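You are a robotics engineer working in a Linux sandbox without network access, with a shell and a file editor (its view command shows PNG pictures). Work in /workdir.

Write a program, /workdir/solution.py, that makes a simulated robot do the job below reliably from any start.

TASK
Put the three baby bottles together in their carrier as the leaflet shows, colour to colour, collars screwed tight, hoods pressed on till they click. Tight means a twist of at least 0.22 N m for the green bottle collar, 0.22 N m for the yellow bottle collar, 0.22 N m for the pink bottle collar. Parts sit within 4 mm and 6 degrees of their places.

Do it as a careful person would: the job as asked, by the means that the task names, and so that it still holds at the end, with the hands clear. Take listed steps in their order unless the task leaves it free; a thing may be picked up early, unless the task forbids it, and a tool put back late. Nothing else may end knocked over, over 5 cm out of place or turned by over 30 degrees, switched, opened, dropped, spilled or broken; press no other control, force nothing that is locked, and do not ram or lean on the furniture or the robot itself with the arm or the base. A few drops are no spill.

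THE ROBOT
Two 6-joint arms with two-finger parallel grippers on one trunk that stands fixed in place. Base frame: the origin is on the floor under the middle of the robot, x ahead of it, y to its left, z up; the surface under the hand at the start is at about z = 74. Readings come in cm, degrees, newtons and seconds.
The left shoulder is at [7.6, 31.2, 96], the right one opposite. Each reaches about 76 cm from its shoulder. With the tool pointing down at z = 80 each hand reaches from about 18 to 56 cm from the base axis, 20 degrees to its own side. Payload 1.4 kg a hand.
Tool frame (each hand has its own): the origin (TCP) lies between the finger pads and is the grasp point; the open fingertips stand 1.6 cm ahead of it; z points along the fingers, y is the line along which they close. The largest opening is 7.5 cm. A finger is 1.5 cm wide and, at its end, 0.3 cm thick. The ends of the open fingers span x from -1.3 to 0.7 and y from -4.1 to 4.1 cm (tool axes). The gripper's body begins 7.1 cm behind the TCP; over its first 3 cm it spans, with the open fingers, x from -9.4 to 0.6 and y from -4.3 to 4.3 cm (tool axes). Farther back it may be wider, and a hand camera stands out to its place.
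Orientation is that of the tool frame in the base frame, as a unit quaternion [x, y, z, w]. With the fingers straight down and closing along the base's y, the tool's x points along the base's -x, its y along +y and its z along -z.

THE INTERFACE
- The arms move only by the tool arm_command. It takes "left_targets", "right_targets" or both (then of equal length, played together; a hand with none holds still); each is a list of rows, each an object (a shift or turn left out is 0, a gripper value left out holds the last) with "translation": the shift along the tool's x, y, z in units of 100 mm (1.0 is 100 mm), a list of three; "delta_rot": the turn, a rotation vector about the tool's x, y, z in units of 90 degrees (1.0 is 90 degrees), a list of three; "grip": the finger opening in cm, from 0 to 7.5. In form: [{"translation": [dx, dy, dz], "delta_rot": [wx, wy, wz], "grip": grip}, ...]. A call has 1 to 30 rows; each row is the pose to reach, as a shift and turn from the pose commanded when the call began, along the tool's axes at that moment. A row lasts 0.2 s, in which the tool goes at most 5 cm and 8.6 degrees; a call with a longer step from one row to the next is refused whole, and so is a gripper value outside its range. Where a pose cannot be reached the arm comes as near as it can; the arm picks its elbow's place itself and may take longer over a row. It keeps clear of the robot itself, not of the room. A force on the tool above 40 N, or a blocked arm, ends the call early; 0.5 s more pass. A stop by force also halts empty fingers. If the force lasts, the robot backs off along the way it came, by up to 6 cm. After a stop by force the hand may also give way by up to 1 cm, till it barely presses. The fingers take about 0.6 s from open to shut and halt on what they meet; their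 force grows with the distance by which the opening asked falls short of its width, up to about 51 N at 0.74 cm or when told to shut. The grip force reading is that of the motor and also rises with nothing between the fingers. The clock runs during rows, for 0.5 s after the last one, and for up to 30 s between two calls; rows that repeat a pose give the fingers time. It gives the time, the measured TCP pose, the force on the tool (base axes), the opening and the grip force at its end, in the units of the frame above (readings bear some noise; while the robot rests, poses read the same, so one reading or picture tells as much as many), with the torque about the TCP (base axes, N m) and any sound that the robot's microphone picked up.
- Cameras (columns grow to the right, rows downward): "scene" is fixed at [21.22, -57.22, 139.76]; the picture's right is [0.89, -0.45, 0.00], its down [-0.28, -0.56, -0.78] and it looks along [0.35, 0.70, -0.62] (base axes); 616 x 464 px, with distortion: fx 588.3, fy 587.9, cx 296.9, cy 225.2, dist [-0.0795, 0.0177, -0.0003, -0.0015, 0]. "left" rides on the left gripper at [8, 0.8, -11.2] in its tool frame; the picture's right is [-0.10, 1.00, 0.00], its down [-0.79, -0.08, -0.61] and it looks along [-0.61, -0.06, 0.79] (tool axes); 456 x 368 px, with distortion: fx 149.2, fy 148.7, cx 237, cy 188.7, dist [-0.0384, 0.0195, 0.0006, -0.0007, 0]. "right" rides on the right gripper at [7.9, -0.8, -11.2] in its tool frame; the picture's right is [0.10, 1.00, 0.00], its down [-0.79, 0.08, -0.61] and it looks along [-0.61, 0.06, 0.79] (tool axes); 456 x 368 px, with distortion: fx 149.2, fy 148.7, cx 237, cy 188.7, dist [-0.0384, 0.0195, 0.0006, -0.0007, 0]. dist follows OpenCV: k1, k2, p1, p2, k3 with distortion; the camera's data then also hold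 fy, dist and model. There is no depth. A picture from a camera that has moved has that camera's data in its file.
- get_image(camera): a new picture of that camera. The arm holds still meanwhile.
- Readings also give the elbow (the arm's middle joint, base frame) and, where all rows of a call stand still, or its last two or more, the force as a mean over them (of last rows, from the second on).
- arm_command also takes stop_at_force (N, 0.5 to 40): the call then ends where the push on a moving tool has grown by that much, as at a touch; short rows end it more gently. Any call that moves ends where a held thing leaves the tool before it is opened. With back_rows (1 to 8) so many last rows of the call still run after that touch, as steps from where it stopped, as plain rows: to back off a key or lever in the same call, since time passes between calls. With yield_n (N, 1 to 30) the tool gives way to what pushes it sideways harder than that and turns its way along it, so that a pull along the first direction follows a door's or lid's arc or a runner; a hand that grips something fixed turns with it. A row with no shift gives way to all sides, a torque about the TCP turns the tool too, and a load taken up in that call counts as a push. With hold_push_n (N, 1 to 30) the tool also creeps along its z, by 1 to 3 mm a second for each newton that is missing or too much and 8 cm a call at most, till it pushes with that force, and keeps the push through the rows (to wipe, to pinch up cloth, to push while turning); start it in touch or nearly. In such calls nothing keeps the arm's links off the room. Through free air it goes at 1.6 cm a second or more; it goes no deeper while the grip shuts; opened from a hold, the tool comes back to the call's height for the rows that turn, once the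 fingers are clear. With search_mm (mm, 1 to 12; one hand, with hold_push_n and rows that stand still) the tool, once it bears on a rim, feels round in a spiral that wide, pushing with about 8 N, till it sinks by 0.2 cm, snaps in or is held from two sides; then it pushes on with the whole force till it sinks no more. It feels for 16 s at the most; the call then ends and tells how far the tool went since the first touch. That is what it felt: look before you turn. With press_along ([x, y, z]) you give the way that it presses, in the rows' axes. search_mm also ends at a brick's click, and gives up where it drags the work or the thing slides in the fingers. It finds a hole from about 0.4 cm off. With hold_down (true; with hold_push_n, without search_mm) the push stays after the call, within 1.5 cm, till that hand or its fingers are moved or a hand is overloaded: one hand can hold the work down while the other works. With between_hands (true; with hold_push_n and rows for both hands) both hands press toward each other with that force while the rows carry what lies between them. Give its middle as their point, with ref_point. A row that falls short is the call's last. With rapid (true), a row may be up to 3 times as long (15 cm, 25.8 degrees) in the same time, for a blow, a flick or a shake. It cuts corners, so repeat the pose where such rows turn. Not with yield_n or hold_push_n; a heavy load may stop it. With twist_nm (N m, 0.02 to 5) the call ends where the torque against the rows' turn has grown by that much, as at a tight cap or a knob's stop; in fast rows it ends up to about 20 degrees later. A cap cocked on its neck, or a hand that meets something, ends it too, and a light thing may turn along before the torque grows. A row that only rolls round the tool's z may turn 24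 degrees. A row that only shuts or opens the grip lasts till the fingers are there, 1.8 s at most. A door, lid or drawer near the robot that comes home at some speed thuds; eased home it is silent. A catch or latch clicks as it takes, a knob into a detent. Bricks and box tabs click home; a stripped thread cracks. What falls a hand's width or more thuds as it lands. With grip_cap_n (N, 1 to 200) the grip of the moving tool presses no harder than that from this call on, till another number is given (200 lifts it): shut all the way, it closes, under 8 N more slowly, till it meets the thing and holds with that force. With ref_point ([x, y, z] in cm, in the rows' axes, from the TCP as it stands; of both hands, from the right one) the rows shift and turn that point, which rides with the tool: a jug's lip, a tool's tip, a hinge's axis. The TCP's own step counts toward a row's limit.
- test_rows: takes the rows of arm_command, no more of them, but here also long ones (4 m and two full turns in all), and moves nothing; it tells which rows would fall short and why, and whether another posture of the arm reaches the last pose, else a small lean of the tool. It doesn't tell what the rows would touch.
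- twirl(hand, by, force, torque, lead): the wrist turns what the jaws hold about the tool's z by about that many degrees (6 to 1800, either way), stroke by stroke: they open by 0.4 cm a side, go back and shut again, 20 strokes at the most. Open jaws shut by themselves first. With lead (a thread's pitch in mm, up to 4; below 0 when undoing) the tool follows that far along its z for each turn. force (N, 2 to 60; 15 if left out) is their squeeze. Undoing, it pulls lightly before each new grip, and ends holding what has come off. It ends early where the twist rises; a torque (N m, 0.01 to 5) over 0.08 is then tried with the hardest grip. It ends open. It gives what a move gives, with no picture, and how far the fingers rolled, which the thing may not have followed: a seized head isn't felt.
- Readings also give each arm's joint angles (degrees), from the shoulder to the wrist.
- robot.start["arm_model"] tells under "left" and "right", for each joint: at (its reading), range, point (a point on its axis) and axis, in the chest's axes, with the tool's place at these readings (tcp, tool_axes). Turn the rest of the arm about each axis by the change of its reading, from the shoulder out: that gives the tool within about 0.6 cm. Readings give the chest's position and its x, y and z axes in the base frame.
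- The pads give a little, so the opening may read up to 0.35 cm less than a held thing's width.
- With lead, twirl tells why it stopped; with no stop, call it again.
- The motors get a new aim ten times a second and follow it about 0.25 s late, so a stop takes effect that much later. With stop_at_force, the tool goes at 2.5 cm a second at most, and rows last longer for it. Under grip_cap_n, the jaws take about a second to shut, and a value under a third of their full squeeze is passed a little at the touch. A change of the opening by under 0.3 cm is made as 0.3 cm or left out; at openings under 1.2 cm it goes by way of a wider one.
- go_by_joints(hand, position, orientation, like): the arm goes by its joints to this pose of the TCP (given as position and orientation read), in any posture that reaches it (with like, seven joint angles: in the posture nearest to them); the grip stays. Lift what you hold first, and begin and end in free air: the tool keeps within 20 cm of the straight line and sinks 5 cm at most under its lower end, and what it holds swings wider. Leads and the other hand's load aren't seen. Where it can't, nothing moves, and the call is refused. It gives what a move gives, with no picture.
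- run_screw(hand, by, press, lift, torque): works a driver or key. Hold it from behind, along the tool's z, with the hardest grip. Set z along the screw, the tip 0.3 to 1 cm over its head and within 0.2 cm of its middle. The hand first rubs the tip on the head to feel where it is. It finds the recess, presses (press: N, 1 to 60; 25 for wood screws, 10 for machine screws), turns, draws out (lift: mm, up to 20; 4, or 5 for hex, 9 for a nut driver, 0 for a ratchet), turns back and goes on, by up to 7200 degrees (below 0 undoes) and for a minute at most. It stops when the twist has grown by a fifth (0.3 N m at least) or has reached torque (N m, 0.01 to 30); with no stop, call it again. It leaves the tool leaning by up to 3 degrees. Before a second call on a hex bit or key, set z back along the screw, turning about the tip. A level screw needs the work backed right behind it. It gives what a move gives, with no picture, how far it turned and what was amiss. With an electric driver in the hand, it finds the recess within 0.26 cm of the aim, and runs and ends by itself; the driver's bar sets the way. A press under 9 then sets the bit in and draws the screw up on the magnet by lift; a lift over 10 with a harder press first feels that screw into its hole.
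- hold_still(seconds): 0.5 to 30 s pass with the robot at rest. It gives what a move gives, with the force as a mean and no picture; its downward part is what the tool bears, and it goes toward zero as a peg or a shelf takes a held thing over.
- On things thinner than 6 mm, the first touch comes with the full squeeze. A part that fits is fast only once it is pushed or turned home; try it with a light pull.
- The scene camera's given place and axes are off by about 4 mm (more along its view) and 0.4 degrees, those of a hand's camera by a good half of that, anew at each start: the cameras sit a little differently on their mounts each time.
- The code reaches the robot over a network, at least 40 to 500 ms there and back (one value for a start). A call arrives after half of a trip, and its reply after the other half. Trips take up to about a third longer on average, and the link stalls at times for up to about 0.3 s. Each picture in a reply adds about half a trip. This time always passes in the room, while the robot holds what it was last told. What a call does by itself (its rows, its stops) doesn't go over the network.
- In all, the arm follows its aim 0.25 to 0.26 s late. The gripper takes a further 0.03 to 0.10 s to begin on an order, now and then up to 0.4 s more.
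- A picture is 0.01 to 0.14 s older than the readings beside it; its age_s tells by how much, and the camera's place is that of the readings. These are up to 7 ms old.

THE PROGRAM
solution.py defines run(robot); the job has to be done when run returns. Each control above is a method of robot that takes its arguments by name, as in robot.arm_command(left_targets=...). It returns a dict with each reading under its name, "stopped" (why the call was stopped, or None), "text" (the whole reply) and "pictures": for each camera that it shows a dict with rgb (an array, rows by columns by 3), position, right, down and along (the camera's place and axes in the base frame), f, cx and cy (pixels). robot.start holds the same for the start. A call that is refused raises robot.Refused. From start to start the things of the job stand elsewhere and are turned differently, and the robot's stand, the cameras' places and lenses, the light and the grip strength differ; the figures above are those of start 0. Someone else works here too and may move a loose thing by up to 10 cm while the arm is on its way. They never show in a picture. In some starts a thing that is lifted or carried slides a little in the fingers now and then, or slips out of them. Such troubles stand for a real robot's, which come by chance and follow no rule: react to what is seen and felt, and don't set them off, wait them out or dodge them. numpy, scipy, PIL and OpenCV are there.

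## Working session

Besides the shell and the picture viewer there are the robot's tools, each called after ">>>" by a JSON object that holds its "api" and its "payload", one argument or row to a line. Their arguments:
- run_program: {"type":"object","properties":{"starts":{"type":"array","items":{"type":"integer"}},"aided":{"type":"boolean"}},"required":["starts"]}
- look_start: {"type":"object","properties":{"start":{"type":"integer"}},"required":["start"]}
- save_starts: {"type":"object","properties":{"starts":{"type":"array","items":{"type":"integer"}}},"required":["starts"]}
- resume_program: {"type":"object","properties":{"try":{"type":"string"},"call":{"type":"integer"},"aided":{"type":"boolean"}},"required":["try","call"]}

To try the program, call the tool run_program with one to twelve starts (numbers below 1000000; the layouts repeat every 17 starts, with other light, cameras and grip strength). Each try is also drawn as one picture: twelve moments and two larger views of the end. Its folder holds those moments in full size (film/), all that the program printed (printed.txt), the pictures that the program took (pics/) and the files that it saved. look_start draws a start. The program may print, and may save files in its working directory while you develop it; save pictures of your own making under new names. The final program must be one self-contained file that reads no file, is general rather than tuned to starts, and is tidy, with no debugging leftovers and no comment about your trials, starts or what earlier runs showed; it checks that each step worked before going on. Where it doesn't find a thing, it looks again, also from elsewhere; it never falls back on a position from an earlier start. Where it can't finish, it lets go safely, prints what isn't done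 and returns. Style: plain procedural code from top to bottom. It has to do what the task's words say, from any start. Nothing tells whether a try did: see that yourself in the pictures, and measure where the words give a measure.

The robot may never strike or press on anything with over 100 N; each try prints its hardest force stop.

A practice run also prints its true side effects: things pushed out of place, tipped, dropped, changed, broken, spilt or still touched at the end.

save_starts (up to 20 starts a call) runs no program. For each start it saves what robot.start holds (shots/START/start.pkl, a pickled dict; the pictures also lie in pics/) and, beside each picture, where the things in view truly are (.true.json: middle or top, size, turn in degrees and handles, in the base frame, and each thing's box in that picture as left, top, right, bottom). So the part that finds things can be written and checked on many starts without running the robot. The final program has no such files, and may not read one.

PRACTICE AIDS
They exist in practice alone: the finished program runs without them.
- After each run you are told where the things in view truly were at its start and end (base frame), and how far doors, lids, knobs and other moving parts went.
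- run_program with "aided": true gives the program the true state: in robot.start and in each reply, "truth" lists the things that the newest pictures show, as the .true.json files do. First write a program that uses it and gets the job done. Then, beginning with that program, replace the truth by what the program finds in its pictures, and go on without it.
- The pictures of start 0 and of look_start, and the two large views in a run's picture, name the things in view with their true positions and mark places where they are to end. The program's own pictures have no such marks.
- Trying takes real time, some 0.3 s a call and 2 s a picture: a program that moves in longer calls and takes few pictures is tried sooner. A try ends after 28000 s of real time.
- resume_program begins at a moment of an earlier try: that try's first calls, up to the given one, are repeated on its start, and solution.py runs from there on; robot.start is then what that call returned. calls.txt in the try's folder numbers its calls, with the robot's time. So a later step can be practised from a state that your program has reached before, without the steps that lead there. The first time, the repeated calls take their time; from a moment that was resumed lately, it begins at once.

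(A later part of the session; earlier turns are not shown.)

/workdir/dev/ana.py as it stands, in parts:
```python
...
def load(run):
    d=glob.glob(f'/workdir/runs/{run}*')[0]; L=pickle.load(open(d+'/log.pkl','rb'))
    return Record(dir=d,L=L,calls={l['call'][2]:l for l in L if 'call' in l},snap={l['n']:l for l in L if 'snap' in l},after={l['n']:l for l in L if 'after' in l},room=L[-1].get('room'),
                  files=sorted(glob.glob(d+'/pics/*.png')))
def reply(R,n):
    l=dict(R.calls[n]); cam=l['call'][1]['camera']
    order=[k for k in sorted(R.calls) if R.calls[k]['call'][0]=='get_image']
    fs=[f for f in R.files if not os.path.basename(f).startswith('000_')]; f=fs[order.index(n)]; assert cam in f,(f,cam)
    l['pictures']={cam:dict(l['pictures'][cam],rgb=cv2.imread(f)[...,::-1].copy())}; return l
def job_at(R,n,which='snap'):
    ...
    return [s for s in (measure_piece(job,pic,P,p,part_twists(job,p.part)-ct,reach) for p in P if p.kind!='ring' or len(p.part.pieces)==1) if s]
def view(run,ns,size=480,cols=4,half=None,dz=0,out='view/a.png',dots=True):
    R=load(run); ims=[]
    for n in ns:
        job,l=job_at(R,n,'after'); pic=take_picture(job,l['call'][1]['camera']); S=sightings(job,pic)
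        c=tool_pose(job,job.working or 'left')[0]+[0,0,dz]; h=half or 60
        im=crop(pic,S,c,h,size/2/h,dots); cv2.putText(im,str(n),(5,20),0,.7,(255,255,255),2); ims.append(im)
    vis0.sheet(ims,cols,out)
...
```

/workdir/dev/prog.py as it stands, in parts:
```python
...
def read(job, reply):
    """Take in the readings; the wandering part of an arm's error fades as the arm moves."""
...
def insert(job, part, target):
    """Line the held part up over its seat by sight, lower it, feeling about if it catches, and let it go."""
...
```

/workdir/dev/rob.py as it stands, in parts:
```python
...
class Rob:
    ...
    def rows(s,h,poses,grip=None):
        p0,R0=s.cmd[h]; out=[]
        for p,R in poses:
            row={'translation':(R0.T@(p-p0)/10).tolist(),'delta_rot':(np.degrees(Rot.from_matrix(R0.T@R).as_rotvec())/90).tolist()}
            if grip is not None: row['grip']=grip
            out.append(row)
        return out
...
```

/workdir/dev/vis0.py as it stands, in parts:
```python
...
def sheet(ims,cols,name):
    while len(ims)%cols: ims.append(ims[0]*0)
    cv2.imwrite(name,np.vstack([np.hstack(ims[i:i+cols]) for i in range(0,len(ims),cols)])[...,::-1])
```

```bash
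sleep 330; cat /tmp/p1.txt /tmp/p2.txt | cut -c1-400 | grep -E '^(6|7|8|15|16) '; ps aux | grep plan_test | head -3
```

```text
6 - bl20 bl20 bl25 vl20 vl25 vl30 tl10 tl20 tr30 cl30(3) Sl15/120 cr35 Sl20/105 cr25 Sl30/90 hl15 hl20 hr30
7 - aside [hg r40>42,22] bl15 bl20 bl30 vl20 vl25 vl30 tl15 tl50(4) tr35 cl15 Sl15/120 cl20 Sl20/105 cr35 Sl30/90 hl15 hr45 hl30
8 - bl20 bl25 bl30 vl25 vl30 vl35 tl45 tl25 tl30 [cg r30>36,0] cl20 Sl25/120 cl25 Sl30/105 cl35 Sl35/75 [hg r35>38,0] hl20 hr50 hr40
15 - bl20 bl20 bl25 vl25 vl25 vl30 tl20 tl25 tr45 cl20 Sl20/105 cl25 Sl30/120 cr45 Sl35/105 hl25 hl25 hl30
16 - bl5 bl30 bl15 vl10 vl15 vl20 tl10 tr20 tr10 cr30 Sl10/120 cl15 Sl10/120 cr-10 Sr10/120 hr35 hr30 hr15
agent     4567  0.0  0.0   4320  2624 ?        S    03:05   0:00 grep plan_test
```

```bash
cd /workdir; python -m pyflakes dev/prog.py 2>&1 | head; cat > dev/lint.py <<'E'
import ast,sys,builtins,symtable,re
src=open(sys.argv[1]).read(); t=symtable.symtable(src,'x','exec'); G={s.get_name() for s in t.get_symbols() if s.is_assigned() or s.is_imported() or s.is_namespace()}
used=set()
def walk(tb):
    for s in tb.get_symbols():
        if s.is_referenced() and (s.is_global() or tb is t):
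            used.add(s.get_name())
            if s.get_name() not in G and not hasattr(builtins,s.get_name()) and not s.is_local(): print('undefined',s.get_name(),'in',tb.get_name())
        if tb is not t and s.is_local() and not s.is_referenced() and s.get_name()!='_' and not s.get_name().startswith('.') and not any(s.get_name() in c.get_identifiers() for c in tb.get_children()): print('unused local',s.get_name(),'in',tb.get_name())
    for c in tb.get_children(): walk(c)
walk(t); print('unused globals',sorted(G-used-{'run'}))
tree=ast.parse(src); st={n.attr for n in ast.walk(tree) if isinstance(n,ast.Attribute) and isinstance(n.ctx,ast.Store)}|{k.arg for n in ast.walk(tree) if isinstance(n,ast.Call) and getattr(n.func,'id','')=='Record' for k in n.keywords if k.arg}
ld={n.attr for n in ast.walk(tree) if isinstance(n,ast.Attribute) and isinstance(n.ctx,ast.Load)}
print('fields never read',sorted(st-ld)); print('longest line',max(map(len,src.split('\n'))),'lines',src.count('\n'))
E
python dev/lint.py dev/prog.py; cat solution.py
```

```text
python3.13: No module named pyflakes
unused local opening in hand_blocks
unused local side in hand_blocks
unused local spacing in block_points
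unused local position in robot_bodies
unused local frame in robot_bodies
unused local height in arc
unused local sense in arc
unused local foot in pieces_of
unused local axes in pieces_of
unused local widest in track
unused local camera_twists in track
unused local twists in track
unused local pieces in find
unused local ignored in obstacles
unused local foot in hand_points
unused local circle in hand_points
unused local hand in pace
unused local stride in command
unused local frame in lifted
unused local outward in lifted
unused local aside in plan_grip
unused local lift in plan_grip
unused local spent in merge
unused local lead in screw
unused globals []
fields never read ['inner', 'normals', 'points', 'scale']
longest line 167 lines 1462
import sys; sys.path.insert(0,'/workdir/dev')
from wrap import run
```

>>> {"api": "run_program", "payload": {
  "starts": [4,7,9,13],
  "aided": true
}}

```text
start 4: the program ran to its end; ended at 34 s after 20 calls; force stops 0; side effects: none; picture: runs/035_start4/film.png
truly, at the start (base frame, cm): bottle carrier middle [38.3, 11.3, 75.9], turned -89.0 degrees; green sleeved bottle middle [27.0, 13.0, 79.6], turned -83.0 degrees; vent tube middle [29.8, 36.9, 79.3], turned -64.0 degrees; teat middle [40.3, -8.2, 76.1], turned 87.0 degrees; yellow sleeved bottle middle [26.1, 25.5, 79.6], turned -51.0 degrees; vent tube middle [35.7, 39.7, 79.3], turned -64.0 degrees; teat middle [47.7, -1.9, 76.1], turned 100.0 degrees; pink sleeved bottle middle [47.9, 20.6, 79.6], turned 73.0 degrees; vent tube middle [41.5, 42.5, 79.3], turned -64.0 degrees; teat middle [30.4, 4.2, 76.1], turned -15.0 degrees; green bottle collar middle [42.1, -20.8, 75.3], turned 89.0 degrees; green bottle hood middle [20.0, -5.4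, 76.0], turned -134.0 degrees; yellow bottle collar middle [36.7, -33.7, 75.3], turned -71.0 degrees; yellow bottle hood middle [29.8, -8.7, 76.0], turned 160.0 degrees; pink bottle collar middle [56.4, -30.8, 75.3], turned -25.0 degrees; pink bottle hood middle [19.5, -15.7, 76.0], turned 61.0 degrees
truly, at the end (base frame, cm): bottle carrier middle [38.3, 11.3, 75.9], turned -89.0 degrees; green sleeved bottle middle [27.0, 13.0, 79.6], turned -83.0 degrees; vent tube middle [29.8, 36.9, 79.3], turned -64.0 degrees; teat middle [40.3, -8.2, 76.1], turned 87.0 degrees; yellow sleeved bottle middle [26.1, 25.5, 79.6], turned -51.0 degrees; vent tube middle [35.7, 39.7, 79.3], turned -64.0 degrees; teat middle [47.7, -1.9, 76.1], turned 100.0 degrees; pink sleeved bottle middle [47.9, 20.6, 79.6], turned 73.0 degrees; vent tube middle [41.5, 42.5, 79.3], turned -64.0 degrees; teat middle [30.4, 4.2, 76.1], turned -15.0 degrees; green bottle collar middle [42.1, -20.8, 75.3], turned 89.0 degrees; green bottle hood middle [20.0, -5.4, 76.0], turned -134.0 degrees; yellow bottle collar middle [36.7, -33.7, 75.3], turned -71.0 degrees; yellow bottle hood middle [29.8, -8.7, 76.0], turned 160.0 degrees; pink bottle collar middle [56.4, -30.8, 75.3], turned -25.0 degrees; pink bottle hood middle [19.5, -15.7, 76.0], turned 61.0 degrees
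Trouble: no hand can take the pink bottle to its place
Trouble: no hand can take the pink bottle to its place
Trouble: no hand can take the pink bottle to its place
Trouble: no hand can take the pink bottle to its place
Trouble: no hand can take the pink bottle to its place
Trouble: no hand can take the pink bottle to its place
Not done: the bottle of the pink bottle, and all that comes after it.

start 7: the program ran to its end; ended at 1627 s after 832 calls; force stops 0; side effects: none; picture: runs/035_start7/film.png
truly, at the start (base frame, cm): bottle carrier middle [53.0, 10.0, 75.9], turned -90.0 degrees; green sleeved bottle middle [38.1, 32.1, 79.6], turned -151.0 degrees; vent tube middle [49.5, 38.5, 79.3], turned -107.0 degrees; teat middle [34.8, 19.1, 76.1], turned -100.0 degrees; yellow sleeved bottle middle [46.5, 53.3, 79.6], turned 154.0 degrees; vent tube middle [55.7, 36.6, 79.3], turned -107.0 degrees; teat middle [67.4, -17.8, 76.1], turned -175.0 degrees; pink sleeved bottle middle [62.7, 23.7, 79.6], turned -89.0 degrees; vent tube middle [62.0, 34.7, 79.3], turned -107.0 degrees; teat middle [63.6, 10.5, 76.1], turned 88.0 degrees; green bottle collar middle [38.2, 5.0, 75.3], turned 7.0 degrees; green bottle hood middle [62.7, 3.1, 76.0], turned -113.0 degrees; yellow bottle collar middle [42.1, -11.0, 75.3], turned -4.0 degrees; yellow bottle hood middle [50.7, -19.9, 76.0], turned 115.0 degrees; pink bottle collar middle [57.1, -9.3, 75.3], turned 73.0 degrees; pink bottle hood middle [40.0, -3.6, 76.0], turned -45.0 degrees
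truly, at the end (base frame, cm): bottle carrier middle [53.5, 10.0, 75.9], turned -89.0 degrees; green sleeved bottle middle [53.5, 18.0, 80.3], turned -172.0 degrees; vent tube middle [53.6, 2.0, 81.9], turned -149.0 degrees; yellow sleeved bottle middle [53.6, 10.0, 80.3], turned 82.0 degrees; vent tube middle [53.5, 10.0, 81.9], turned -162.0 degrees; pink sleeved bottle middle [53.6, 2.0, 80.3], turned -123.0 degrees; vent tube middle [53.6, 18.0, 81.9], turned -131.0 degrees; green bottle collar middle [53.5, 18.0, 86.2], turned 128.0 degrees; green bottle hood middle [53.5, 18.0, 88.9], turned -99.0 degrees; yellow bottle collar middle [53.6, 10.0, 86.2], turned 96.0 degrees; yellow bottle hood middle [53.6, 10.0, 88.9], turned 148.0 degrees; pink bottle collar middle [53.6, 2.0, 86.2], turned -175.0 degrees; pink bottle hood middle [53.6, 2.0, 88.9], turned -30.0 degrees; drying stand middle [55.8, 36.6, 76.5], turned -107.0 degrees; teal baby t-shirt middle [54.0, -65.7, 76.0], its own corners (two of the hem, then the upper outer ends) [[51.7, -67.0, 74.1], [46.6, -59.7, 75.0], [49.9, -63.6, 74.8], [61.9, -72.4, 74.1]], the middle of its top edge [54.2, -54.0, 74.2], 32% lying open
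Trouble: the white teat has moved
Trouble: no hand can take the white teat to its place
Trouble: no hand can take the white teat to its place
Trouble: no hand can take the white teat to its place
Trouble: no hand can take the white teat to its place
Trouble: no hand can take the white teat to its place
All three bottles are put together.

start 9: the program ran to its end; ended at 1644 s after 831 calls; force stops 0; side effects: none; picture: runs/035_start9/film.png
truly, at the start (base frame, cm): bottle carrier middle [37.8, 9.8, 75.9], turned -180.0 degrees; green sleeved bottle middle [48.7, 37.0, 79.6], turned 129.0 degrees; vent tube middle [26.0, 31.6, 79.3], turned -73.0 degrees; teat middle [20.2, -27.5, 76.1], turned -165.0 degrees; yellow sleeved bottle middle [27.6, 21.1, 79.6], turned -44.0 degrees; vent tube middle [32.2, 33.5, 79.3], turned -73.0 degrees; teat middle [44.2, -4.6, 76.1], turned 71.0 degrees; pink sleeved bottle middle [31.0, 48.0, 79.6], turned 20.0 degrees; vent tube middle [38.4, 35.4, 79.3], turned -73.0 degrees; teat middle [22.7, -0.9, 76.1], turned -159.0 degrees; green bottle collar middle [48.8, -13.6, 75.3], turned 14.0 degrees; green bottle hood middle [34.6, -18.8, 76.0], turned -147.0 degrees; yellow bottle collar middle [20.8, -38.7, 75.3], turned -141.0 degrees; yellow bottle hood middle [50.3, -28.3, 76.0], turned 97.0 degrees; pink bottle collar middle [53.8, -38.8, 75.3], turned -110.0 degrees; pink bottle hood middle [33.0, -40.1, 76.0], turned 91.0 degrees
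truly, at the end (base frame, cm): bottle carrier middle [37.9, 9.9, 75.9], turned -180.0 degrees; green sleeved bottle middle [45.8, 10.0, 80.3], turned 75.0 degrees; vent tube middle [45.8, 10.0, 81.9], turned -157.0 degrees; yellow sleeved bottle middle [37.8, 10.0, 80.3], turned -83.0 degrees; vent tube middle [37.9, 10.0, 81.9], turned -143.0 degrees; pink sleeved bottle middle [29.9, 9.7, 80.3], turned -61.0 degrees; vent tube middle [30.0, 9.8, 81.9], turned -125.0 degrees; green bottle collar middle [45.8, 10.0, 86.2], turned 113.0 degrees; green bottle hood middle [45.8, 10.0, 88.9], turned -117.0 degrees; yellow bottle collar middle [37.8, 10.0, 86.2], turned 21.0 degrees; yellow bottle hood middle [37.8, 10.0, 88.9], turned 135.0 degrees; pink bottle collar middle [29.9, 9.7, 86.2], turned 73.0 degrees; pink bottle hood middle [29.9, 9.7, 88.9], turned 150.0 degrees; drying stand middle [32.3, 33.5, 76.5], turned -73.0 degrees; teal baby t-shirt middle [39.0, -70.7, 76.0], its own corners (two of the hem, then the upper outer ends) [[36.7, -72.0, 74.1], [31.6, -64.7, 75.0], [34.9, -68.6, 74.8], [46.9, -77.4, 74.1]], the middle of its top edge [39.2, -59.0, 74.2], 32% lying open
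Trouble: the left arm was stopped: stopped in row 8 (left hand): the held thing left the tool; the commanded pose is now the measured one
Trouble: the white teat does not sit right
All three bottles are put together.

start 13: the program ran to its end; ended at 961 s after 485 calls; force stops 2, the hardest at 40 N; side effects: dc teat0 is still touched; picture: runs/035_start13/film.png
truly, at the start (base frame, cm): bottle carrier middle [46.1, 16.6, 75.9], turned -85.0 degrees; green sleeved bottle middle [26.9, 34.1, 79.6], turned 56.0 degrees; vent tube middle [37.5, 45.5, 79.3], turned -90.0 degrees; teat middle [58.0, -19.7, 76.1], turned 152.0 degrees; yellow sleeved bottle middle [56.1, 57.8, 79.6], turned -157.0 degrees; vent tube middle [44.0, 45.5, 79.3], turned -90.0 degrees; teat middle [43.3, -0.3, 76.1], turned -134.0 degrees; pink sleeved bottle middle [56.4, 36.0, 79.6], turned -72.0 degrees; vent tube middle [50.5, 45.5, 79.3], turned -90.0 degrees; teat middle [57.2, 11.1, 76.1], turned 173.0 degrees; green bottle collar middle [41.4, -15.7, 75.3], turned 171.0 degrees; green bottle hood middle [52.6, -10.8, 76.0], turned 167.0 degrees; yellow bottle collar middle [33.0, 18.1, 75.3], turned -171.0 degrees; yellow bottle hood middle [53.4, -29.8, 76.0], turned 70.0 degrees; pink bottle collar middle [30.9, -15.2, 75.3], turned 92.0 degrees; pink bottle hood middle [35.7, 5.2, 76.0], turned 100.0 degrees
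truly, at the end (base frame, cm): bottle carrier middle [47.7, 12.5, 75.9], turned -85.0 degrees; green sleeved bottle middle [31.5, 18.3, 76.6], turned -171.0 degrees; vent tube middle [48.5, 4.5, 81.9], turned -151.0 degrees; teat middle [45.4, 24.9, 92.3], turned -137.0 degrees; yellow sleeved bottle middle [47.6, 12.5, 80.3], turned 155.0 degrees; vent tube middle [47.7, 12.6, 81.9], turned -150.0 degrees; teat middle [48.5, 4.4, 88.1], turned -144.0 degrees; pink sleeved bottle middle [48.4, 4.5, 80.3], turned -103.0 degrees; vent tube middle [31.5, 20.7, 76.2], turned 24.0 degrees; teat middle [47.7, 12.5, 88.1], turned -146.0 degrees; green bottle collar middle [41.4, -15.7, 75.3], turned 171.0 degrees; green bottle hood middle [52.6, -10.8, 76.0], turned 167.0 degrees; yellow bottle collar middle [26.4, 17.0, 75.3], turned -170.0 degrees; yellow bottle hood middle [53.4, -29.8, 76.0], turned 70.0 degrees; pink bottle collar middle [30.9, -15.2, 75.3], turned 92.0 degrees; pink bottle hood middle [35.7, 5.2, 76.0], turned 100.0 degrees
Trouble: the left arm was stopped: stopped in row 1 (left hand): the force on the tool passed its limit at 40 N (the readings are from after the stop); the commanded pose is now the measured one
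Trouble: the left arm was stopped: out of reach
Trouble: the fingers missed the white teat
Trouble: the left arm was stopped: stopped in row 8 (left hand): the force on the tool passed its limit at 40 N (the readings are from after the stop); the commanded pose is now the measured one
Trouble: the green bottle is not to be seen where it was
Trouble: the green bottle is not to be seen where it was
Trouble: the green bottle is not to be seen where it was
Trouble: the green bottle is not to be seen where it was
Trouble: the green bottle is not to be seen where it was
Trouble: the green bottle is not to be seen where it was
Not done: the teat of the green bottle, and all that comes after it.
```

```bash
cd /workdir; cut -c1-230 runs/035_start13/trace.txt | awk '/STEP teat/{p=1} p' | head -120
```

```text
235 STEP teat pink
235 FIT white teat -> pink t 472.5 cpu 96
235  plan left lean 5 yaw 315 way [0. 0. 1.] cost 0.1 at [42.15 -0.94 74.07] spot None
241   look left teat 1.0/0.93 tilt 0.2/0 e[-0.84 -0.14  0.04]
244   look left teat 0.9/0.64 tilt 0.1/0 e[-0.83 -0.14  0.04] stray bp:0.4 tw:0.4
252 TROUBLE the fingers missed the white teat
252 FIT white teat -> pink t 511.7 cpu 101
252  plan right lean 30 yaw 45 way [0. 0. 1.] cost 0.7 at [42.16 -0.94 74.07] spot None
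257   look right teat 1.0/0.68 tilt 0.2/0 e[-0.87 -0.13  0.04]
261   look right teat 0.9/0.74 tilt 0.2/0 e[-0.88 -0.14  0.04]
266   look right teat* 0.7/0.21 tilt 0.8/0 e[-1.29  0.17 -0.11] stray bg:0.0 tw:0.2
266  picked 1.78
266  insert
269   look right teat* 0.6/0.20 tilt 0.7/1 e[-1.31  0.39 -0.2 ] | bottle 0.5/0.99 tilt 0.1/0 e[-0.94 -0.09  0.03] | REL [-0.37  0.48 -0.23] | off [0.04 0.5  4.09] stray bg:0.0 tw:0.2
272   look scene teat* 0.3/0.63 tilt 1.0/1 e[-1.03  0.09 -0.01] | bottle 0.4/0.66 tilt 0.1/0 e[-0.88 -0.09  0.03] | REL [-0.15  0.18 -0.04] | off [-0.27 -0.23  3.39] stray bg:0.0
274   look right teat* 0.6/0.26 tilt 0.9/1 e[-1.28  0.17 -0.07] | bottle 0.4/0.84 tilt 0.2/0 e[-0.89 -0.09  0.03] | REL [-0.39  0.26 -0.1 ] | off [-0.31 -0.05  1.32] stray bg:0.0 tw:0.3
282   lower reached 0.15 F [3.  2.9 7.3]
287   look right teat 0.8/0.95 tilt 0.4/0 e[-0.87 -0.14 -0.01] | bottle 0.3/0.77 tilt 0.2/0 e[-0.91 -0.13  0.03] | REL [ 0.04 -0.01 -0.04] | off [ 0.14 -0.09 -0.02] stray bg:0.0
288   look scene teat 0.9/0.90 tilt 0.3/0 e[-0.87 -0.17  0.05] | bottle 0.5/0.51 tilt 0.2/0 e[-0.87 -0.11  0.03] | REL [ 0.   -0.06  0.02] | off [ 0.1  -0.15  0.04] stray bg:0.0
288 STEP teat yellow
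288 FIT white teat -> yellow t 580.7 cpu 109
288  plan left lean 15 yaw 300 way [0. 0. 1.] cost 0.9 at [56.28 10.95 74.  ] spot None
292   look left teat 1.0/0.98 tilt 0.0/0 e[-0.94 -0.15 -0.02] stray bp:0.4
300 TEXT ["left joints allow a turn about the tool's z of: [70.0, -160.0]", 'stops so far: 2, the hardest at 40 N', 'stopped in row 8 (left hand): the force on the tool passed its limit at 40 N (the readings are from after the sto
300 TROUBLE the left arm was stopped: stopped in row 8 (left hand): the force on the tool passed its limit at 40 N (the readings are from after the stop); the commanded pose is now the measured one
300 FIT white teat -> yellow t 613.0 cpu 112
300  plan left lean 20 yaw 285 way [0. 0. 1.] cost 0.9 at [56.27 10.95 74.  ] spot None
302   look left teat 1.0/0.95 tilt 0.0/0 e[-0.93 -0.07 -0.02]
305   look left teat 1.0/0.91 tilt 0.0/0 e[-0.94 -0.07 -0.02] stray bp:0.3
310   look left teat* 0.7/0.70 tilt 11.0/0 e[-0.91  0.09  0.01]
310  picked 2.1
310  insert
313   look left teat* 0.5/0.33 tilt 0.8/10 e[-0.98 -0.08 -0.16] | bottle 0.5/0.82 tilt 0.3/0 e[-0.91 -0.02  0.03] | REL [-0.07 -0.06 -0.19] | off [ 0.23 -0.14  3.63] stray bg:0.0 tw:0.3
314   look scene teat* 0.2/0.64 tilt 0.5/10 e[-0.79 -0.21 -0.2 ] | bottle 0.5/0.63 tilt 0.3/0 e[-0.88 -0.03  0.04] | REL [ 0.09 -0.19 -0.24] | off [ 0.43 -0.29  3.59]
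316   look left teat* 0.4/0.75 tilt 0.7/10 e[-0.83 -0.25 -0.18] | bottle 0.5/0.74 tilt 0.3/0 e[-0.89 -0.03  0.04] | REL [ 0.06 -0.22 -0.21] | off [-0.1   0.2   1.51]
322   lower reached 0.12 F [-0.4 -0.6  2.9]
327   look left teat 1.0/0.64 tilt 1.3/0 e[-0.99 -0.06  0.07] | bottle 0.3/0.65 tilt 0.3/0 e[-0.98 -0.03  0.04] | REL [-0.01 -0.03  0.03] | off [0.08 0.   0.06] stray bg:0.0
328   look scene teat 0.8/0.92 tilt 1.7/0 e[-0.86 -0.11  0.01] | bottle 0.5/0.41 tilt 0.3/0 e[-0.92 -0.03  0.04] | REL [ 0.06 -0.08 -0.03] | off [ 0.13 -0.05 -0.  ] stray by:0.4
328 STEP teat green
328 FIT white teat -> green t 657.3 cpu 116
328  plan right lean 15 yaw 15 way [0. 0. 1.] cost 0.1 at [ 57.17 -19.94  74.  ] spot [38. -4. 74.]
331   look right teat 1.0/1.00 tilt 0.0/0 e[-0.82 -0.23 -0.02]
334   look right teat 0.9/0.88 tilt 0.0/0 e[-0.82 -0.23 -0.02]
341   look right teat* 0.6/0.48 tilt 0.2/1 e[-1.14  0.35 -0.11]
341  picked 2.06
341  set_down
344   look right teat* 0.6/0.35 tilt 0.4/1 e[-1.34 -0.03  0.03] stray tw:0.3
348   lower reached -0.08 F [-1.3 -1.9  5.2]
353   look right teat 1.0/1.00 tilt 0.6/0 e[-0.85 -0.16  0.04]
353  plan left lean 5 yaw 315 way [0. 0. 1.] cost 0.0 at [38.38 -4.23 74.  ] spot None
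357   look left teat 1.0/0.95 tilt 0.0/0 e[-0.81 -0.16 -0.01]
360   look left teat 1.0/0.81 tilt 0.0/0 e[-0.81 -0.16 -0.01]
365   look left teat* 0.6/0.52 tilt 0.1/0 e[-0.79 -0.16 -0.02]
365  picked 2.03
365  insert
369   look left teat* 0.5/0.39 tilt 1.4/0 e[-1.03 -0.24 -0.29] | bottle 0.4/0.00 tilt 0.2/91 e[13.07  6.57  3.74] | REL [-14.1   -6.81  -4.03] | off [-0.34 -0.    3.3 ] stray bg:0.0 tw:0.4
369 TROUBLE the green bottle is not to be seen where it was
372   look scene  stray bg:0.0
374   look left  stray bg:0.0
376   look left  stray bg:0.0
378   look left  stray bg:0.0 tw:0.2
380   look left  stray bg:0.0
383   look right 
385   look right 
387   look right  stray bg:0.0
389   look right  stray bg:0.0
389 SURVEY [('bg', 0.31)]
389 FIT white teat -> green t 785.4 cpu 133
389  insert
392   look left teat* 0.6/0.57 tilt 1.3/8 e[-1.03 -0.12 -0.42] | off [0.01 0.08 3.46]
392 TROUBLE the green bottle is not to be seen where it was
395   look scene 
397   look left 
399   look left 
401   look left  stray tw:0.3
403   look left 
406   look right 
408   look right 
410   look right 
412   look right 
412 SURVEY [('bg', 0.32)]
412 FIT white teat -> green t 826.6 cpu 136
412  insert
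415   look left teat* 0.5/0.62 tilt 1.0/9 e[-0.97 -0.08 -0.38] | off [0.09 0.12 3.51]
415 TROUBLE the green bottle is not to be seen where it was
418   look scene 
420   look left 
422   look left 
424   look left  stray tw:0.2
426   look left 
429   look right 
431   look right 
434   look right 
436   look right 
436 SURVEY [('bg', 0.31)]
436 FIT white teat -> green t 869.2 cpu 139
436  insert
439   look left teat* 0.5/0.59 tilt 1.0/6 e[-0.9  -0.02 -0.46] | off [ 0.16 -0.16  3.72]
439 TROUBLE the green bottle is not to be seen where it was
442   look scene 
444   look left 
446   look left 
448   look left  stray tw:0.3
450   look left 
453   look right 
455   look right 
457   look right 
459   look right 
459 SURVEY [('bg', 0.31)]
459 FIT white teat -> green t 910.0 cpu 142
459  insert
462   look left teat* 0.6/0.60 tilt 0.8/7 e[-0.77 -0.   -0.6 ] | off [-0.12  0.06  3.79]
462 TROUBLE the green bottle is not to be seen where it was
465   look scene 
467   look left 
469   look left 
471   look left  stray tw:0.3
473   look left 
476   look right 
478   look right 
```

View /workdir/runs/035_start13/film.png

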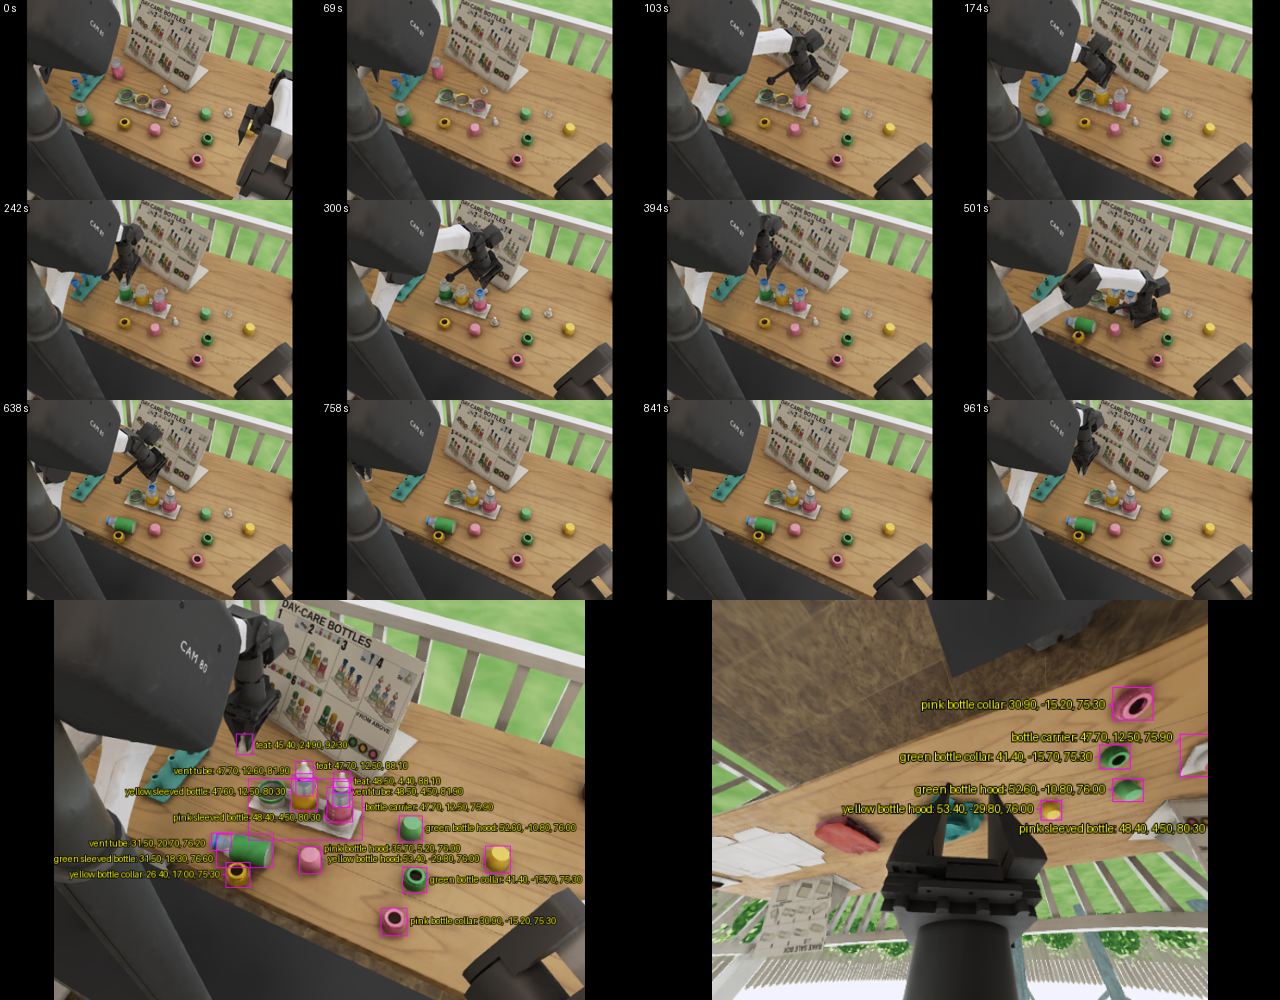

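```bash
cd /workdir; cut -c1-210 runs/035_start13/trace.txt | awk '/STEP teat/{exit} 1' | tail -n +9 | grep -v '^[0-9]* STEP' | awk 'NR<6 || /TROUBLE|TEXT|FIT|plan|lower/ || $1>175'
```

```text
20   look right  stray by:0.4
20 SURVEY [('rg', 0.61), ('ry', 0.5), ('rp', 0.71), ('bg', 0.42), ('by', 0.84), ('bp', 0.64), ('vb', 0.55), ('vb', 0.73), ('vb', 0.87), ('tw', 0.67), ('tw', 0.7), ('tw', 0.71), ('cg', 0.7), ('cy', 0.61), ('cp',
20 FIT pink bottle -> pink t 34.6 cpu 33
20  plan left lean 15 yaw 0 way [0. 0. 1.] cost 0.1 at [55.37 35.96 73.99] spot None
23   look left bottle 1.0/0.93 tilt 0.0/0 e[-1.02 -0.04 -0.01]
47   lower reached -0.12 F [-0.5  0.1  0.4]
53 FIT yellow bottle -> yellow t 119.7 cpu 53
53  plan left lean 30 yaw 30 way [0. 0. 1.] cost 0.6 at [55.08 57.79 74.01] spot None
74   lower reached -0.12 F [-5.9  2.6  1.5]
80 FIT green bottle -> green t 183.6 cpu 74
80  plan left lean 5 yaw 15 way [0. 0. 1.] cost 0.0 at [25.94 34.03 73.99] spot None
103   lower reached -0.05 F [ 3.6 -1.2  5.8]
109 FIT blue vent -> pink t 249.6 cpu 78
109  plan left lean 15 yaw 30 way [0. 0. 1.] cost 0.1 at [36.58 45.49 74.8 ] spot None
131   lower reached 0.76 F [-4.7  3.1 -0.5]
137 FIT blue vent -> yellow t 299.6 cpu 81
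137  plan left lean 10 yaw 30 way [0. 0. 1.] cost 0.1 at [43.03 45.48 74.8 ] spot None
157   lower reached 0.74 F [-1.4 -0.2  2.6]
163 FIT blue vent -> green t 345.9 cpu 85
163  plan left lean 10 yaw 15 way [0. 0. 1.] cost 0.1 at [49.5  45.46 74.79] spot None
176   look left vent* 0.7/1.00 tilt 0.5/1 e[-0.73 -0.09 -0.03] | bottle 0.2/0.83 tilt 0.1/0 e[-0.92  0.02  0.03] | REL [ 0.18 -0.11 -0.06] | off [-0.45 -0.14 10.54]
178   look scene vent* 0.5/0.90 tilt 0.5/1 e[-0.83 -0.07 -0.01] | bottle 0.5/0.55 tilt 0.1/0 e[-0.9   0.02  0.03] | REL [ 0.07 -0.09 -0.03] | off [-0.37 -0.1  10.67]
180   look left vent* 0.7/0.97 tilt 0.6/1 e[-0.79 -0.08  0.05] | bottle 0.3/0.77 tilt 0.1/0 e[-0.91  0.02  0.03] | REL [ 0.12 -0.1   0.02] | off [0.25 0.02 3.62]
183   lower reached 0.81 F [ 3.2 -1.2 12.1]
186 TEXT ["left joints allow a turn about the tool's z of: [120.0, -110.0]", 'stops so far: 1, the hardest at 40 N', 'stopped in row 1 (left hand): the force on the tool passed its limit at 40 N (the readings a
186 TROUBLE the left arm was stopped: stopped in row 1 (left hand): the force on the tool passed its limit at 40 N (the readings are from after the stop); the commanded pose is now the measured one
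186 FIT blue vent -> green t 387.7 cpu 87
186  plan left lean 5 yaw 0 way [0. 0. 1.] cost 0.1 at [44.5  24.62 77.43] spot None
188   look left vent 0.8/1.00 tilt 0.8/0 e[-0.9  -0.1   0.09]
191   look left vent 0.7/1.00 tilt 0.9/0 e[-0.89 -0.13  0.12]
197   look left vent* 0.7/0.65 tilt 1.9/1 e[-0.95 -0.01  0.21]
197  picked 3.39
197  insert
199   look left vent* 0.7/0.65 tilt 1.4/2 e[-0.85  0.01  0.21] | bottle 0.2/0.07 tilt 0.1/2 e[ -0.86   0.01 -10.77] | REL [ 0.01  0.   10.98] | off [ 0.2  -0.03 10.98]
201   look scene vent* 0.4/0.73 tilt 30.1/2 e[1.37 0.07 1.4 ] | bottle 0.5/0.05 tilt 0.1/2 e[ -0.83   0.03 -10.46] | REL [ 2.2   0.04 11.86] | off [ 4.45  0.06 12.47] stray bg:0.1
202 TEXT ['left hand out of reach, approached as far as the arm can: row 11 (row 11: joint 4 at its end (1 is at the shoulder); short by 0.3 cm and 2.0 degrees)', "left joints allow a turn about the tool's z of
202 TROUBLE the left arm was stopped: out of reach
202 FIT blue vent -> green t 416.3 cpu 91
202  insert
207   look left vent* 0.7/0.38 tilt 3.0/34 e[-0.68  2.18  0.14] | bottle 0.0/0.00 tilt 0.1/33 e[  0.27   3.62 -10.86] | REL [-0.95 -1.44 11.  ] | off [-1.13 -0.49 11.21] stray vb:0.4
213   look scene vent* 0.3/0.57 tilt 0.9/32 e[-0.77  2.11  0.32] | bottle 0.5/0.08 tilt 0.2/39 e[ -0.2    3.65 -10.56] | REL [-0.57 -1.53 10.87] | off [-0.44 -0.01 10.67] stray bg:0.1 by:0.4
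215   look left vent* 0.6/0.00 tilt 2.6/71 e[-1.21  3.62 -1.48] | bottle 0.0/0.00 tilt 0.2/79 e[-0.2   4.64 -6.26] | REL [-1.02 -1.02  4.78] | off [-1.01  1.06  3.09] stray by:0.0 vb:0.0
221   lower reached 2.05 F [-2.2  4.   4.4]
223   look left vent* 0.7/0.00 tilt 1.2/72 e[-1.04  3.51 -1.53] | bottle 0.0/0.00 tilt 0.2/81 e[-0.9   5.84 -6.26] | REL [-0.14 -2.33  4.72] | off [-0.05 -0.53  2.93] stray by:0.0 bp:0.0 vb:0.0
229   lower reached 0.39 F [-3.9  0.6  2.2]
234   look left vent 1.0/0.00 tilt 0.2/8 e[-3.61 12.84 -0.16] | bottle 0.0/0.00 tilt 0.2/91 e[13.    6.25  3.74] | REL [-16.6   6.6  -3.9] | off [-0. -0. -0.] stray by:0.0 vb:0.0
235   look scene vent 0.4/0.00 tilt 0.2/8 e[-3.6  12.84 -0.16] | bottle 0.5/0.00 tilt 0.2/91 e[13.    6.24  3.74] | REL [-16.6   6.6  -3.9] | off [ 0.  0. -0.] stray bg:0.0 by:0.0 bp:0.3 vb:0.0
```

```bash
cd /workdir; cat dev/sv.py; python dev/sv.py 035_start13 186 222 | cut -c1-200; python dev/sv.py 035_start13 293 301 | cut -c1-200
```

```text
import sys; sys.path.insert(0,'/workdir/dev')
from ana import *
R=load(sys.argv[1]); prev=None
for n in range(int(sys.argv[2]),int(sys.argv[3])):
    l=R.calls[n]
    if 'tool' not in l: print(n,l['call'][0]); continue
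    h=l['hand']; pa,Fa=forward(h,l['aim'][h])[:2]; p,F=forward(h,l['q'])[:2]
    if prev is None: prev=pa,p,l['q'],l['aim'][h]
    out=turn([0,0,-SIDE[h]*l['q'][0]])
    print(n,l['ctx'][-1][:6],'daim',(pa-prev[0])@out,'dpos',(p-prev[1])@out,'rot',Rotation.from_matrix(F@Fa.T).as_rotvec(degrees=True)@out,'aim-q',(l['aim'][h]-l['q']).round(1),'F',(np.array(l[h+'_wrist_force'])@out).round(0)); prev=pa,p,l['q'],l['aim'][h]
186 arm_command
187 arm_command
188 get_image
189 arm_command
190 arm_command
191 get_image
192 arm_command
193 arm_command
194 arm_command
195 arm_command
196 arm_command
197 get_image
198 arm_command
199 get_image
200 arm_command
201 get_image
202 arm_command
203 arm_command
204 arm_command
205 arm_command
206 arm_command
207 get_image
208 arm_command
209 arm_command
210 arm_command
211 arm_command
212 arm_command
213 get_image
214 arm_command
215 get_image
216 arm_command
217 arm_command
218 arm_command
219 arm_command
220 arm_command
221 arm_command
293 arm_command
294 arm_command
295 arm_command
296 arm_command
297 arm_command
298 arm_command
299 arm_command
300 arm_command
```

```bash
cd /workdir; python - <<'E'
s=open('dev/ana.py').read()
s=s.replace("    return Record(dir=d,L=L,","    for a,b in zip(L,L[1:]):\n        if 'call' in a and 'tool' in b and 'op' in b: a.update({k:b[k] for k in('tool','q','hand')})\n    return Record(dir=d,L=L,")
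open('dev/ana.py','w').write(s)
E
cat > dev/raw.py <<'E'
import sys; sys.path.insert(0,'/workdir/dev')
from ana import *
R=load(sys.argv[1])
for n in range(int(sys.argv[2]),int(sys.argv[3])+1):
    l=R.calls[n]; nm,k,_=l['call']
    if nm!='arm_command': print(n,nm,k); continue
    h='left' if 'left_targets' in k else 'right'; rows=k[h+'_targets']; o={a:b for a,b in k.items() if 'targets' not in a}
    print(n,l['ctx'][-1][:7],h[0],len(rows),'tr',10*np.array(rows[-1]['translation']),'rot',(90*np.array(rows[-1]['delta_rot'])).round(1),'g',rows[-1].get('grip'),o or '','t',l['time_s'],'p',l[h+'_position'],'F',l[h+'_wrist_force'],'op',l[h+'_opening'],l[h+'_grip_force'],l['stopped'] or '')
E
python dev/raw.py 035_start13 181 200 | cut -c1-250; python dev/raw.py 035_start13 293 302 | cut -c1-250; python - <<'E'
import sys; sys.path.insert(0,'/workdir/dev')
from ana import *
R=load('035_start13'); print(R.calls[186]['text']); print(R.calls[300]['text'])
E
```

```text
181 settle l 6 tr [ 0.26 -0.01  0.47] rot [0.2 0.3 0.1] g None  t 380.8 p [45.25, 24.42, 89.93] F [0.1, -0.9, 2.0] op 3.33 16.6 
182 lower l 7 tr [ 0.36 -0.07  1.41] rot [0.1 0.1 0.1] g None  t 382.8 p [45.26, 24.37, 88.5] F [-0.3, -0.6, 2.3] op 3.33 16.1 
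183 lower l 7 tr [ 0.29 -0.04  1.1 ] rot [0.1 0.2 0.1] g None  t 384.9 p [45.17, 24.36, 87.67] F [3.2, -1.2, 12.1] op 3.33 16.4 
184 let_go l 1 tr [-0.01  0.01 -0.13] rot [-0.1 -0.1 -0.1] g None  t 385.7 p [45.18, 24.33, 87.69] F [-1.4, 0.4, 9.8] op 3.33 16.2 
185 let_go l 2 tr [0. 0. 0.] rot [0. 0. 0.] g 5.050000000000001  t 386.9 p [45.16, 24.16, 87.76] F [-0.2, -1.5, 8.7] op 5.04 0.0 
186 let_go l 5 tr [-0.26 -0.01 -0.99] rot [ 0.  -0.   0.1] g None  t 387.7 p [45.11, 24.14, 87.61] F [-0.5, -0.2, -1.9] op 5.04 0.1 stopped in row 1 (left hand): the force on the tool passed its limit at 40 N (the readings are from after the stop); t
187 travel l 6 tr [-1.43  0.28 -5.29] rot [-0.8  4.9  0.5] g 5.45  t 391.3 p [45.43, 24.22, 93.29] F [-6.6, 0.7, -1.3] op 5.42 0.0 
188 get_image {'camera': 'left'}
189 pick l 10 tr [0.42 0.19 2.46] rot [ 0.4  0.7 -0.1] g None {'stop_at_force': 20} t 394.4 p [45.13, 24.7, 90.94] F [-2.0, -0.5, 1.5] op 5.42 0.0 
190 pick l 11 tr [ 0.33 -0.15  3.21] rot [ 0.3 -0.2  0.1] g None {'stop_at_force': 20} t 397.3 p [45.27, 24.57, 87.76] F [0.0, -0.6, 2.2] op 5.42 0.0 
191 get_image {'camera': 'left'}
192 settle l 6 tr [ 0.16 -0.09  0.53] rot [ 0.4 -0.7  0.1] g None  t 399.5 p [45.13, 24.6, 86.87] F [4.1, -1.5, -0.7] op 5.42 0.1 
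193 settle l 5 tr [-0.09 -0.08 -0.16] rot [ 0.2 -0.3  0. ] g None  t 401.2 p [45.23, 24.52, 86.97] F [-2.0, -0.1, -2.6] op 5.42 0.1 
194 pick l 2 tr [0. 0. 0.] rot [0. 0. 0.] g 0.0 {'grip_cap_n': 12} t 403.6 p [45.43, 24.38, 87.02] F [-4.3, 0.7, -0.2] op 3.39 8.2 
195 pick l 5 tr [-0.15  0.02 -0.91] rot [-0.1  0.1 -0. ] g None  t 405.2 p [45.38, 24.41, 87.78] F [1.7, -0.4, -5.0] op 3.39 8.6 
196 pick l 11 tr [-0.73  0.08 -5.07] rot [-0.2  0.2 -0.1] g None  t 408.1 p [45.36, 24.55, 92.88] F [1.2, -0.4, -4.2] op 3.39 8.2 
197 get_image {'camera': 'left'}
198 travel l 6 tr [-0.79 -0.11 -4.37] rot [-0.6  1.5  0.1] g None  t 410.4 p [45.47, 24.25, 97.73] F [-6.6, 0.5, -2.5] op 3.39 8.9 
199 get_image {'camera': 'left'}
200 settle l 6 tr [ 0.08 -0.12  0.35] rot [-0.2  1.   0. ] g None  t 412.6 p [45.47, 24.19, 97.36] F [-8.4, 1.8, -3.5] op 3.39 8.8 
293 settle l 8 tr [ 1.39 -0.18  0.82] rot [ 1.3  2.9 -0.1] g None  t 599.8 p [55.91, 10.67, 80.51] F [-11.8, 4.7, 0.8] op 4.23 0.0 
294 settle l 7 tr [ 0.97 -0.45  0.66] rot [ 1.1  1.9 -0.3] g None  t 601.9 p [55.06, 11.33, 79.39] F [-1.0, 0.1, 0.2] op 4.23 0.0 
295 settle l 6 tr [ 0.38 -0.29 -0.03] rot [ 0.7  0.9 -0.1] g None  t 603.7 p [54.75, 11.47, 79.18] F [5.6, -2.8, 0.4] op 4.23 0.0 
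296 settle l 5 tr [ 0.24 -0.18 -0.05] rot [ 0.4  0.6 -0.2] g None  t 605.3 p [54.45, 11.55, 79.28] F [5.4, -1.7, 1.4] op 4.23 0.0 
297 settle l 5 tr [ 0.03  0.05 -0.01] rot [-0.1  0.  -0.1] g None  t 607.0 p [54.52, 11.6, 79.37] F [-9.6, 3.2, -0.7] op 4.23 0.2 
298 settle l 5 tr [-0.03  0.04  0.  ] rot [-0.2 -0.  -0.1] g None  t 608.6 p [54.53, 11.61, 79.37] F [-7.5, 2.5, 0.0] op 4.23 0.0 
299 pick l 8 tr [ 0.41 -0.08  1.95] rot [-0.2 -0.  -0.1] g None {'stop_at_force': 20} t 610.9 p [54.41, 11.48, 78.69] F [3.7, -0.9, 18.4] op 4.23 0.0 
300 pick l 10 tr [0.35 0.16 2.47] rot [-0.8 -0.5  0.3] g None {'stop_at_force': 20} t 613.0 p [54.73, 11.35, 76.66] F [11.4, -3.7, -1.7] op 4.23 0.1 stopped in row 8 (left hand): the force on the tool passed its limit at 40 N (the readings are from a
301 travel l 7 tr [-3.16  2.05 -4.97] rot [-0.2 -8.3 16.4] g 4.2  t 616.8 p [57.16, 10.58, 82.01] F [-0.2, -0.2, -3.9] op 4.23 0.0 
302 get_image {'camera': 'left'}
time_s: 387.7
left_position: [45.11, 24.14, 87.61]
left_orientation: [0.032, 0.993, -0.001, 0.117]
left_wrist_force: [-0.5, -0.2, -1.9]
left_torque: [-0.01, -0.02, 0.0]
left_opening: 5.04
left_grip_force: 0.1
left_joint angles: [8.6, 27.4, 0.0, 93.4, 45.8, 91.5, 4.7]
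left_elbow: [20.0, 27.9, 119.4]
right_position: [24.69, -44.37, 98.61]
right_orientation: [0.201, 0.978, -0.04, 0.033]
right_wrist_force: [1.7, -1.2, 1.0]
right_torque: [0.0, -0.02, -0.02]
right_opening: 7.49
right_grip_force: 0.1
right_joint angles: [-33.6, -3.5, 0.0, 106.0, 72.2, 92.8, -10.5]
right_elbow: [6.3, -30.21, 122.39]
left joints allow a turn about the tool's z of: [120.0, -110.0]
chest position: [-0.02, 0.01, 96.0]
chest axes: [[1.0, 0.0, 0.0], [0.0, 1.0, 0.0], [0.0, 0.0, 1.0]]
stops so far: 1, the hardest at 40 N
stopped in row 1 (left hand): the force on the tool passed its limit at 40 N (the readings are from after the stop); the commanded pose is now the measured one
time_s: 613.0
left_position: [54.73, 11.35, 76.66]
left_orientation: [0.519, 0.847, -0.061, 0.097]
left_wrist_force: [11.4, -3.7, -1.7]
left_mean force: [6.89, -1.55, 20.0]
left_torque: [0.03, -0.04, 0.02]
left_opening: 4.23
left_grip_force: 0.1
left_joint angles: [21.2, 68.3, 0.0, 46.0, 55.9, 81.1, -40.9]
left_elbow: [30.69, 20.38, 105.8]
right_position: [24.31, -44.71, 99.0]
right_orientation: [0.209, 0.976, -0.044, 0.037]
right_wrist_force: [0.3, 0.4, 0.0]
right_mean force: [0.36, -1.35, 0.27]
right_torque: [0.02, -0.01, -0.02]
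right_opening: 3.81
right_grip_force: 0.1
right_joint angles: [-34.6, -4.2, 0.0, 105.9, 72.5, 93.1, -10.6]
right_elbow: [6.01, -30.0, 122.29]
left joints allow a turn about the tool's z of: [70.0, -160.0]
chest position: [-0.02, 0.01, 96.0]
chest axes: [[1.0, 0.0, 0.0], [0.0, 1.0, 0.0], [0.0, 0.0, 1.0]]
stops so far: 2, the hardest at 40 N
stopped in row 8 (left hand): the force on the tool passed its limit at 40 N (the readings are from after the stop); the commanded pose is now the measured one
```

```bash
cd /workdir; python - <<'E'
import sys; sys.path.insert(0,'/workdir/dev')
from ana import *
R=load('035_start13'); seen={}
for n,l in R.calls.items():
    for t in l.get('truth') or []:
        if not any(k in t['name'] for k in('bottle','teat','vent')): seen.setdefault(t['name'],{k:v for k,v in t.items() if k not in('box','name')})
for k,v in seen.items(): print(k,str(v)[:300])
ims=[]
for n in (180,188,292,302):
    l=reply(R,n); ims.append(list(l['pictures'].values())[0]['rgb'])
vis0.sheet([cv2.resize(i,None,fx=1.4,fy=1.4,interpolation=cv2.INTER_CUBIC) for i in ims],2,'view/a.png')
h=(R.room<0).sum(2); print(np.arange(-10,30,2)); 
for x in range(56,76): print(x,h[x,70:110:2])
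E
```

```text
drying stand {'centre': [44.2, 45.5, 76.5], 'size': [7.0, 19.0, 5.0], 'yaw': -90.0, 'tilt': 0, 'foot_top_z': [74.0, 79.0]}
teal baby t-shirt {'centre': [49.0, -60.7, 76.0], 'corners': [[59.6, -67.6, 74.7], [51.7, -49.1, 74.8], [39.0, -57.9, 74.8], [43.8, -68.7, 74.7]], 'top_z': 79.8, 'own_corners': [[46.7, -62.0, 74.1], [41.6, -54.7, 75.0], [44.9, -58.5, 74.8], [56.9, -67.4, 74.1]], 'lies_open': 0.32, 'neck': [49.2, -49.0, 74.2]}
[-10  -8  -6  -4  -2   0   2   4   6   8  10  12  14  16  18  20  22  24  26  28]
56 [0 0 0 0 0 0 0 0 0 0 0 0 0 0 0 0 0 0 0 0]
57 [0 0 0 0 0 0 0 0 0 0 0 0 0 0 0 0 0 0 0 0]
58 [0 0 0 0 0 0 0 0 0 0 0 0 0 0 0 0 0 0 0 0]
59 [0 0 0 0 0 0 0 0 0 0 0 0 0 0 0 0 0 0 0 0]
60 [0 0 0 0 0 0 0 0 0 0 0 0 0 0 0 0 0 0 0 0]
61 [0 0 0 0 0 0 0 0 0 0 0 0 0 0 0 0 0 0 0 0]
62 [0 0 0 0 0 0 0 0 0 0 0 0 0 0 0 0 0 0 0 0]
63 [0 0 0 0 0 0 0 0 0 0 0 0 0 0 0 0 0 0 0 0]
64 [0 0 0 0 0 0 3 3 3 3 3 3 0 0 0 0 0 0 0 0]
65 [0 0 0 0 0 0 5 5 5 5 5 5 3 3 0 0 0 0 0 0]
66 [0 0 0 0 0 3 8 8 8 8 8 8 5 5 3 3 0 0 0 0]
67 [ 0  0  0  0  0  5 10 10 10 10 10 10  8  8  5  5  3  3  0  0]
68 [ 0  0  0  0  0  8 12 12 12 12 12 12 10 10  8  8  5  5  3  3]
69 [ 0  0  0  0  0 10 15 15 15 15 15 15 12 12 10 10  8  8  5  5]
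70 [ 0  0  0  0  0 12 17 17 17 17 17 17 15 15 12 12 10 10  8  8]
71 [ 0  0  0  0  0 15 20 20 20 20 20 20 17 17 15 15 12 12 10 10]
72 [ 0  0  0  0  0 17 22 22 22 22 22 22 20 20 17 17 15 15 12 12]
73 [ 0  0  0  0  0 20 24 24 24 24 24 24 22 22 20 20 17 17 15 15]
74 [ 0  0  0  0  0 22 27 27 27 27 27 27 24 24 22 22 20 20 17 17]
75 [ 0  0  0  0  0 24 28 28 28 28 28 28 27 27 24 24 22 22 20 20]
```

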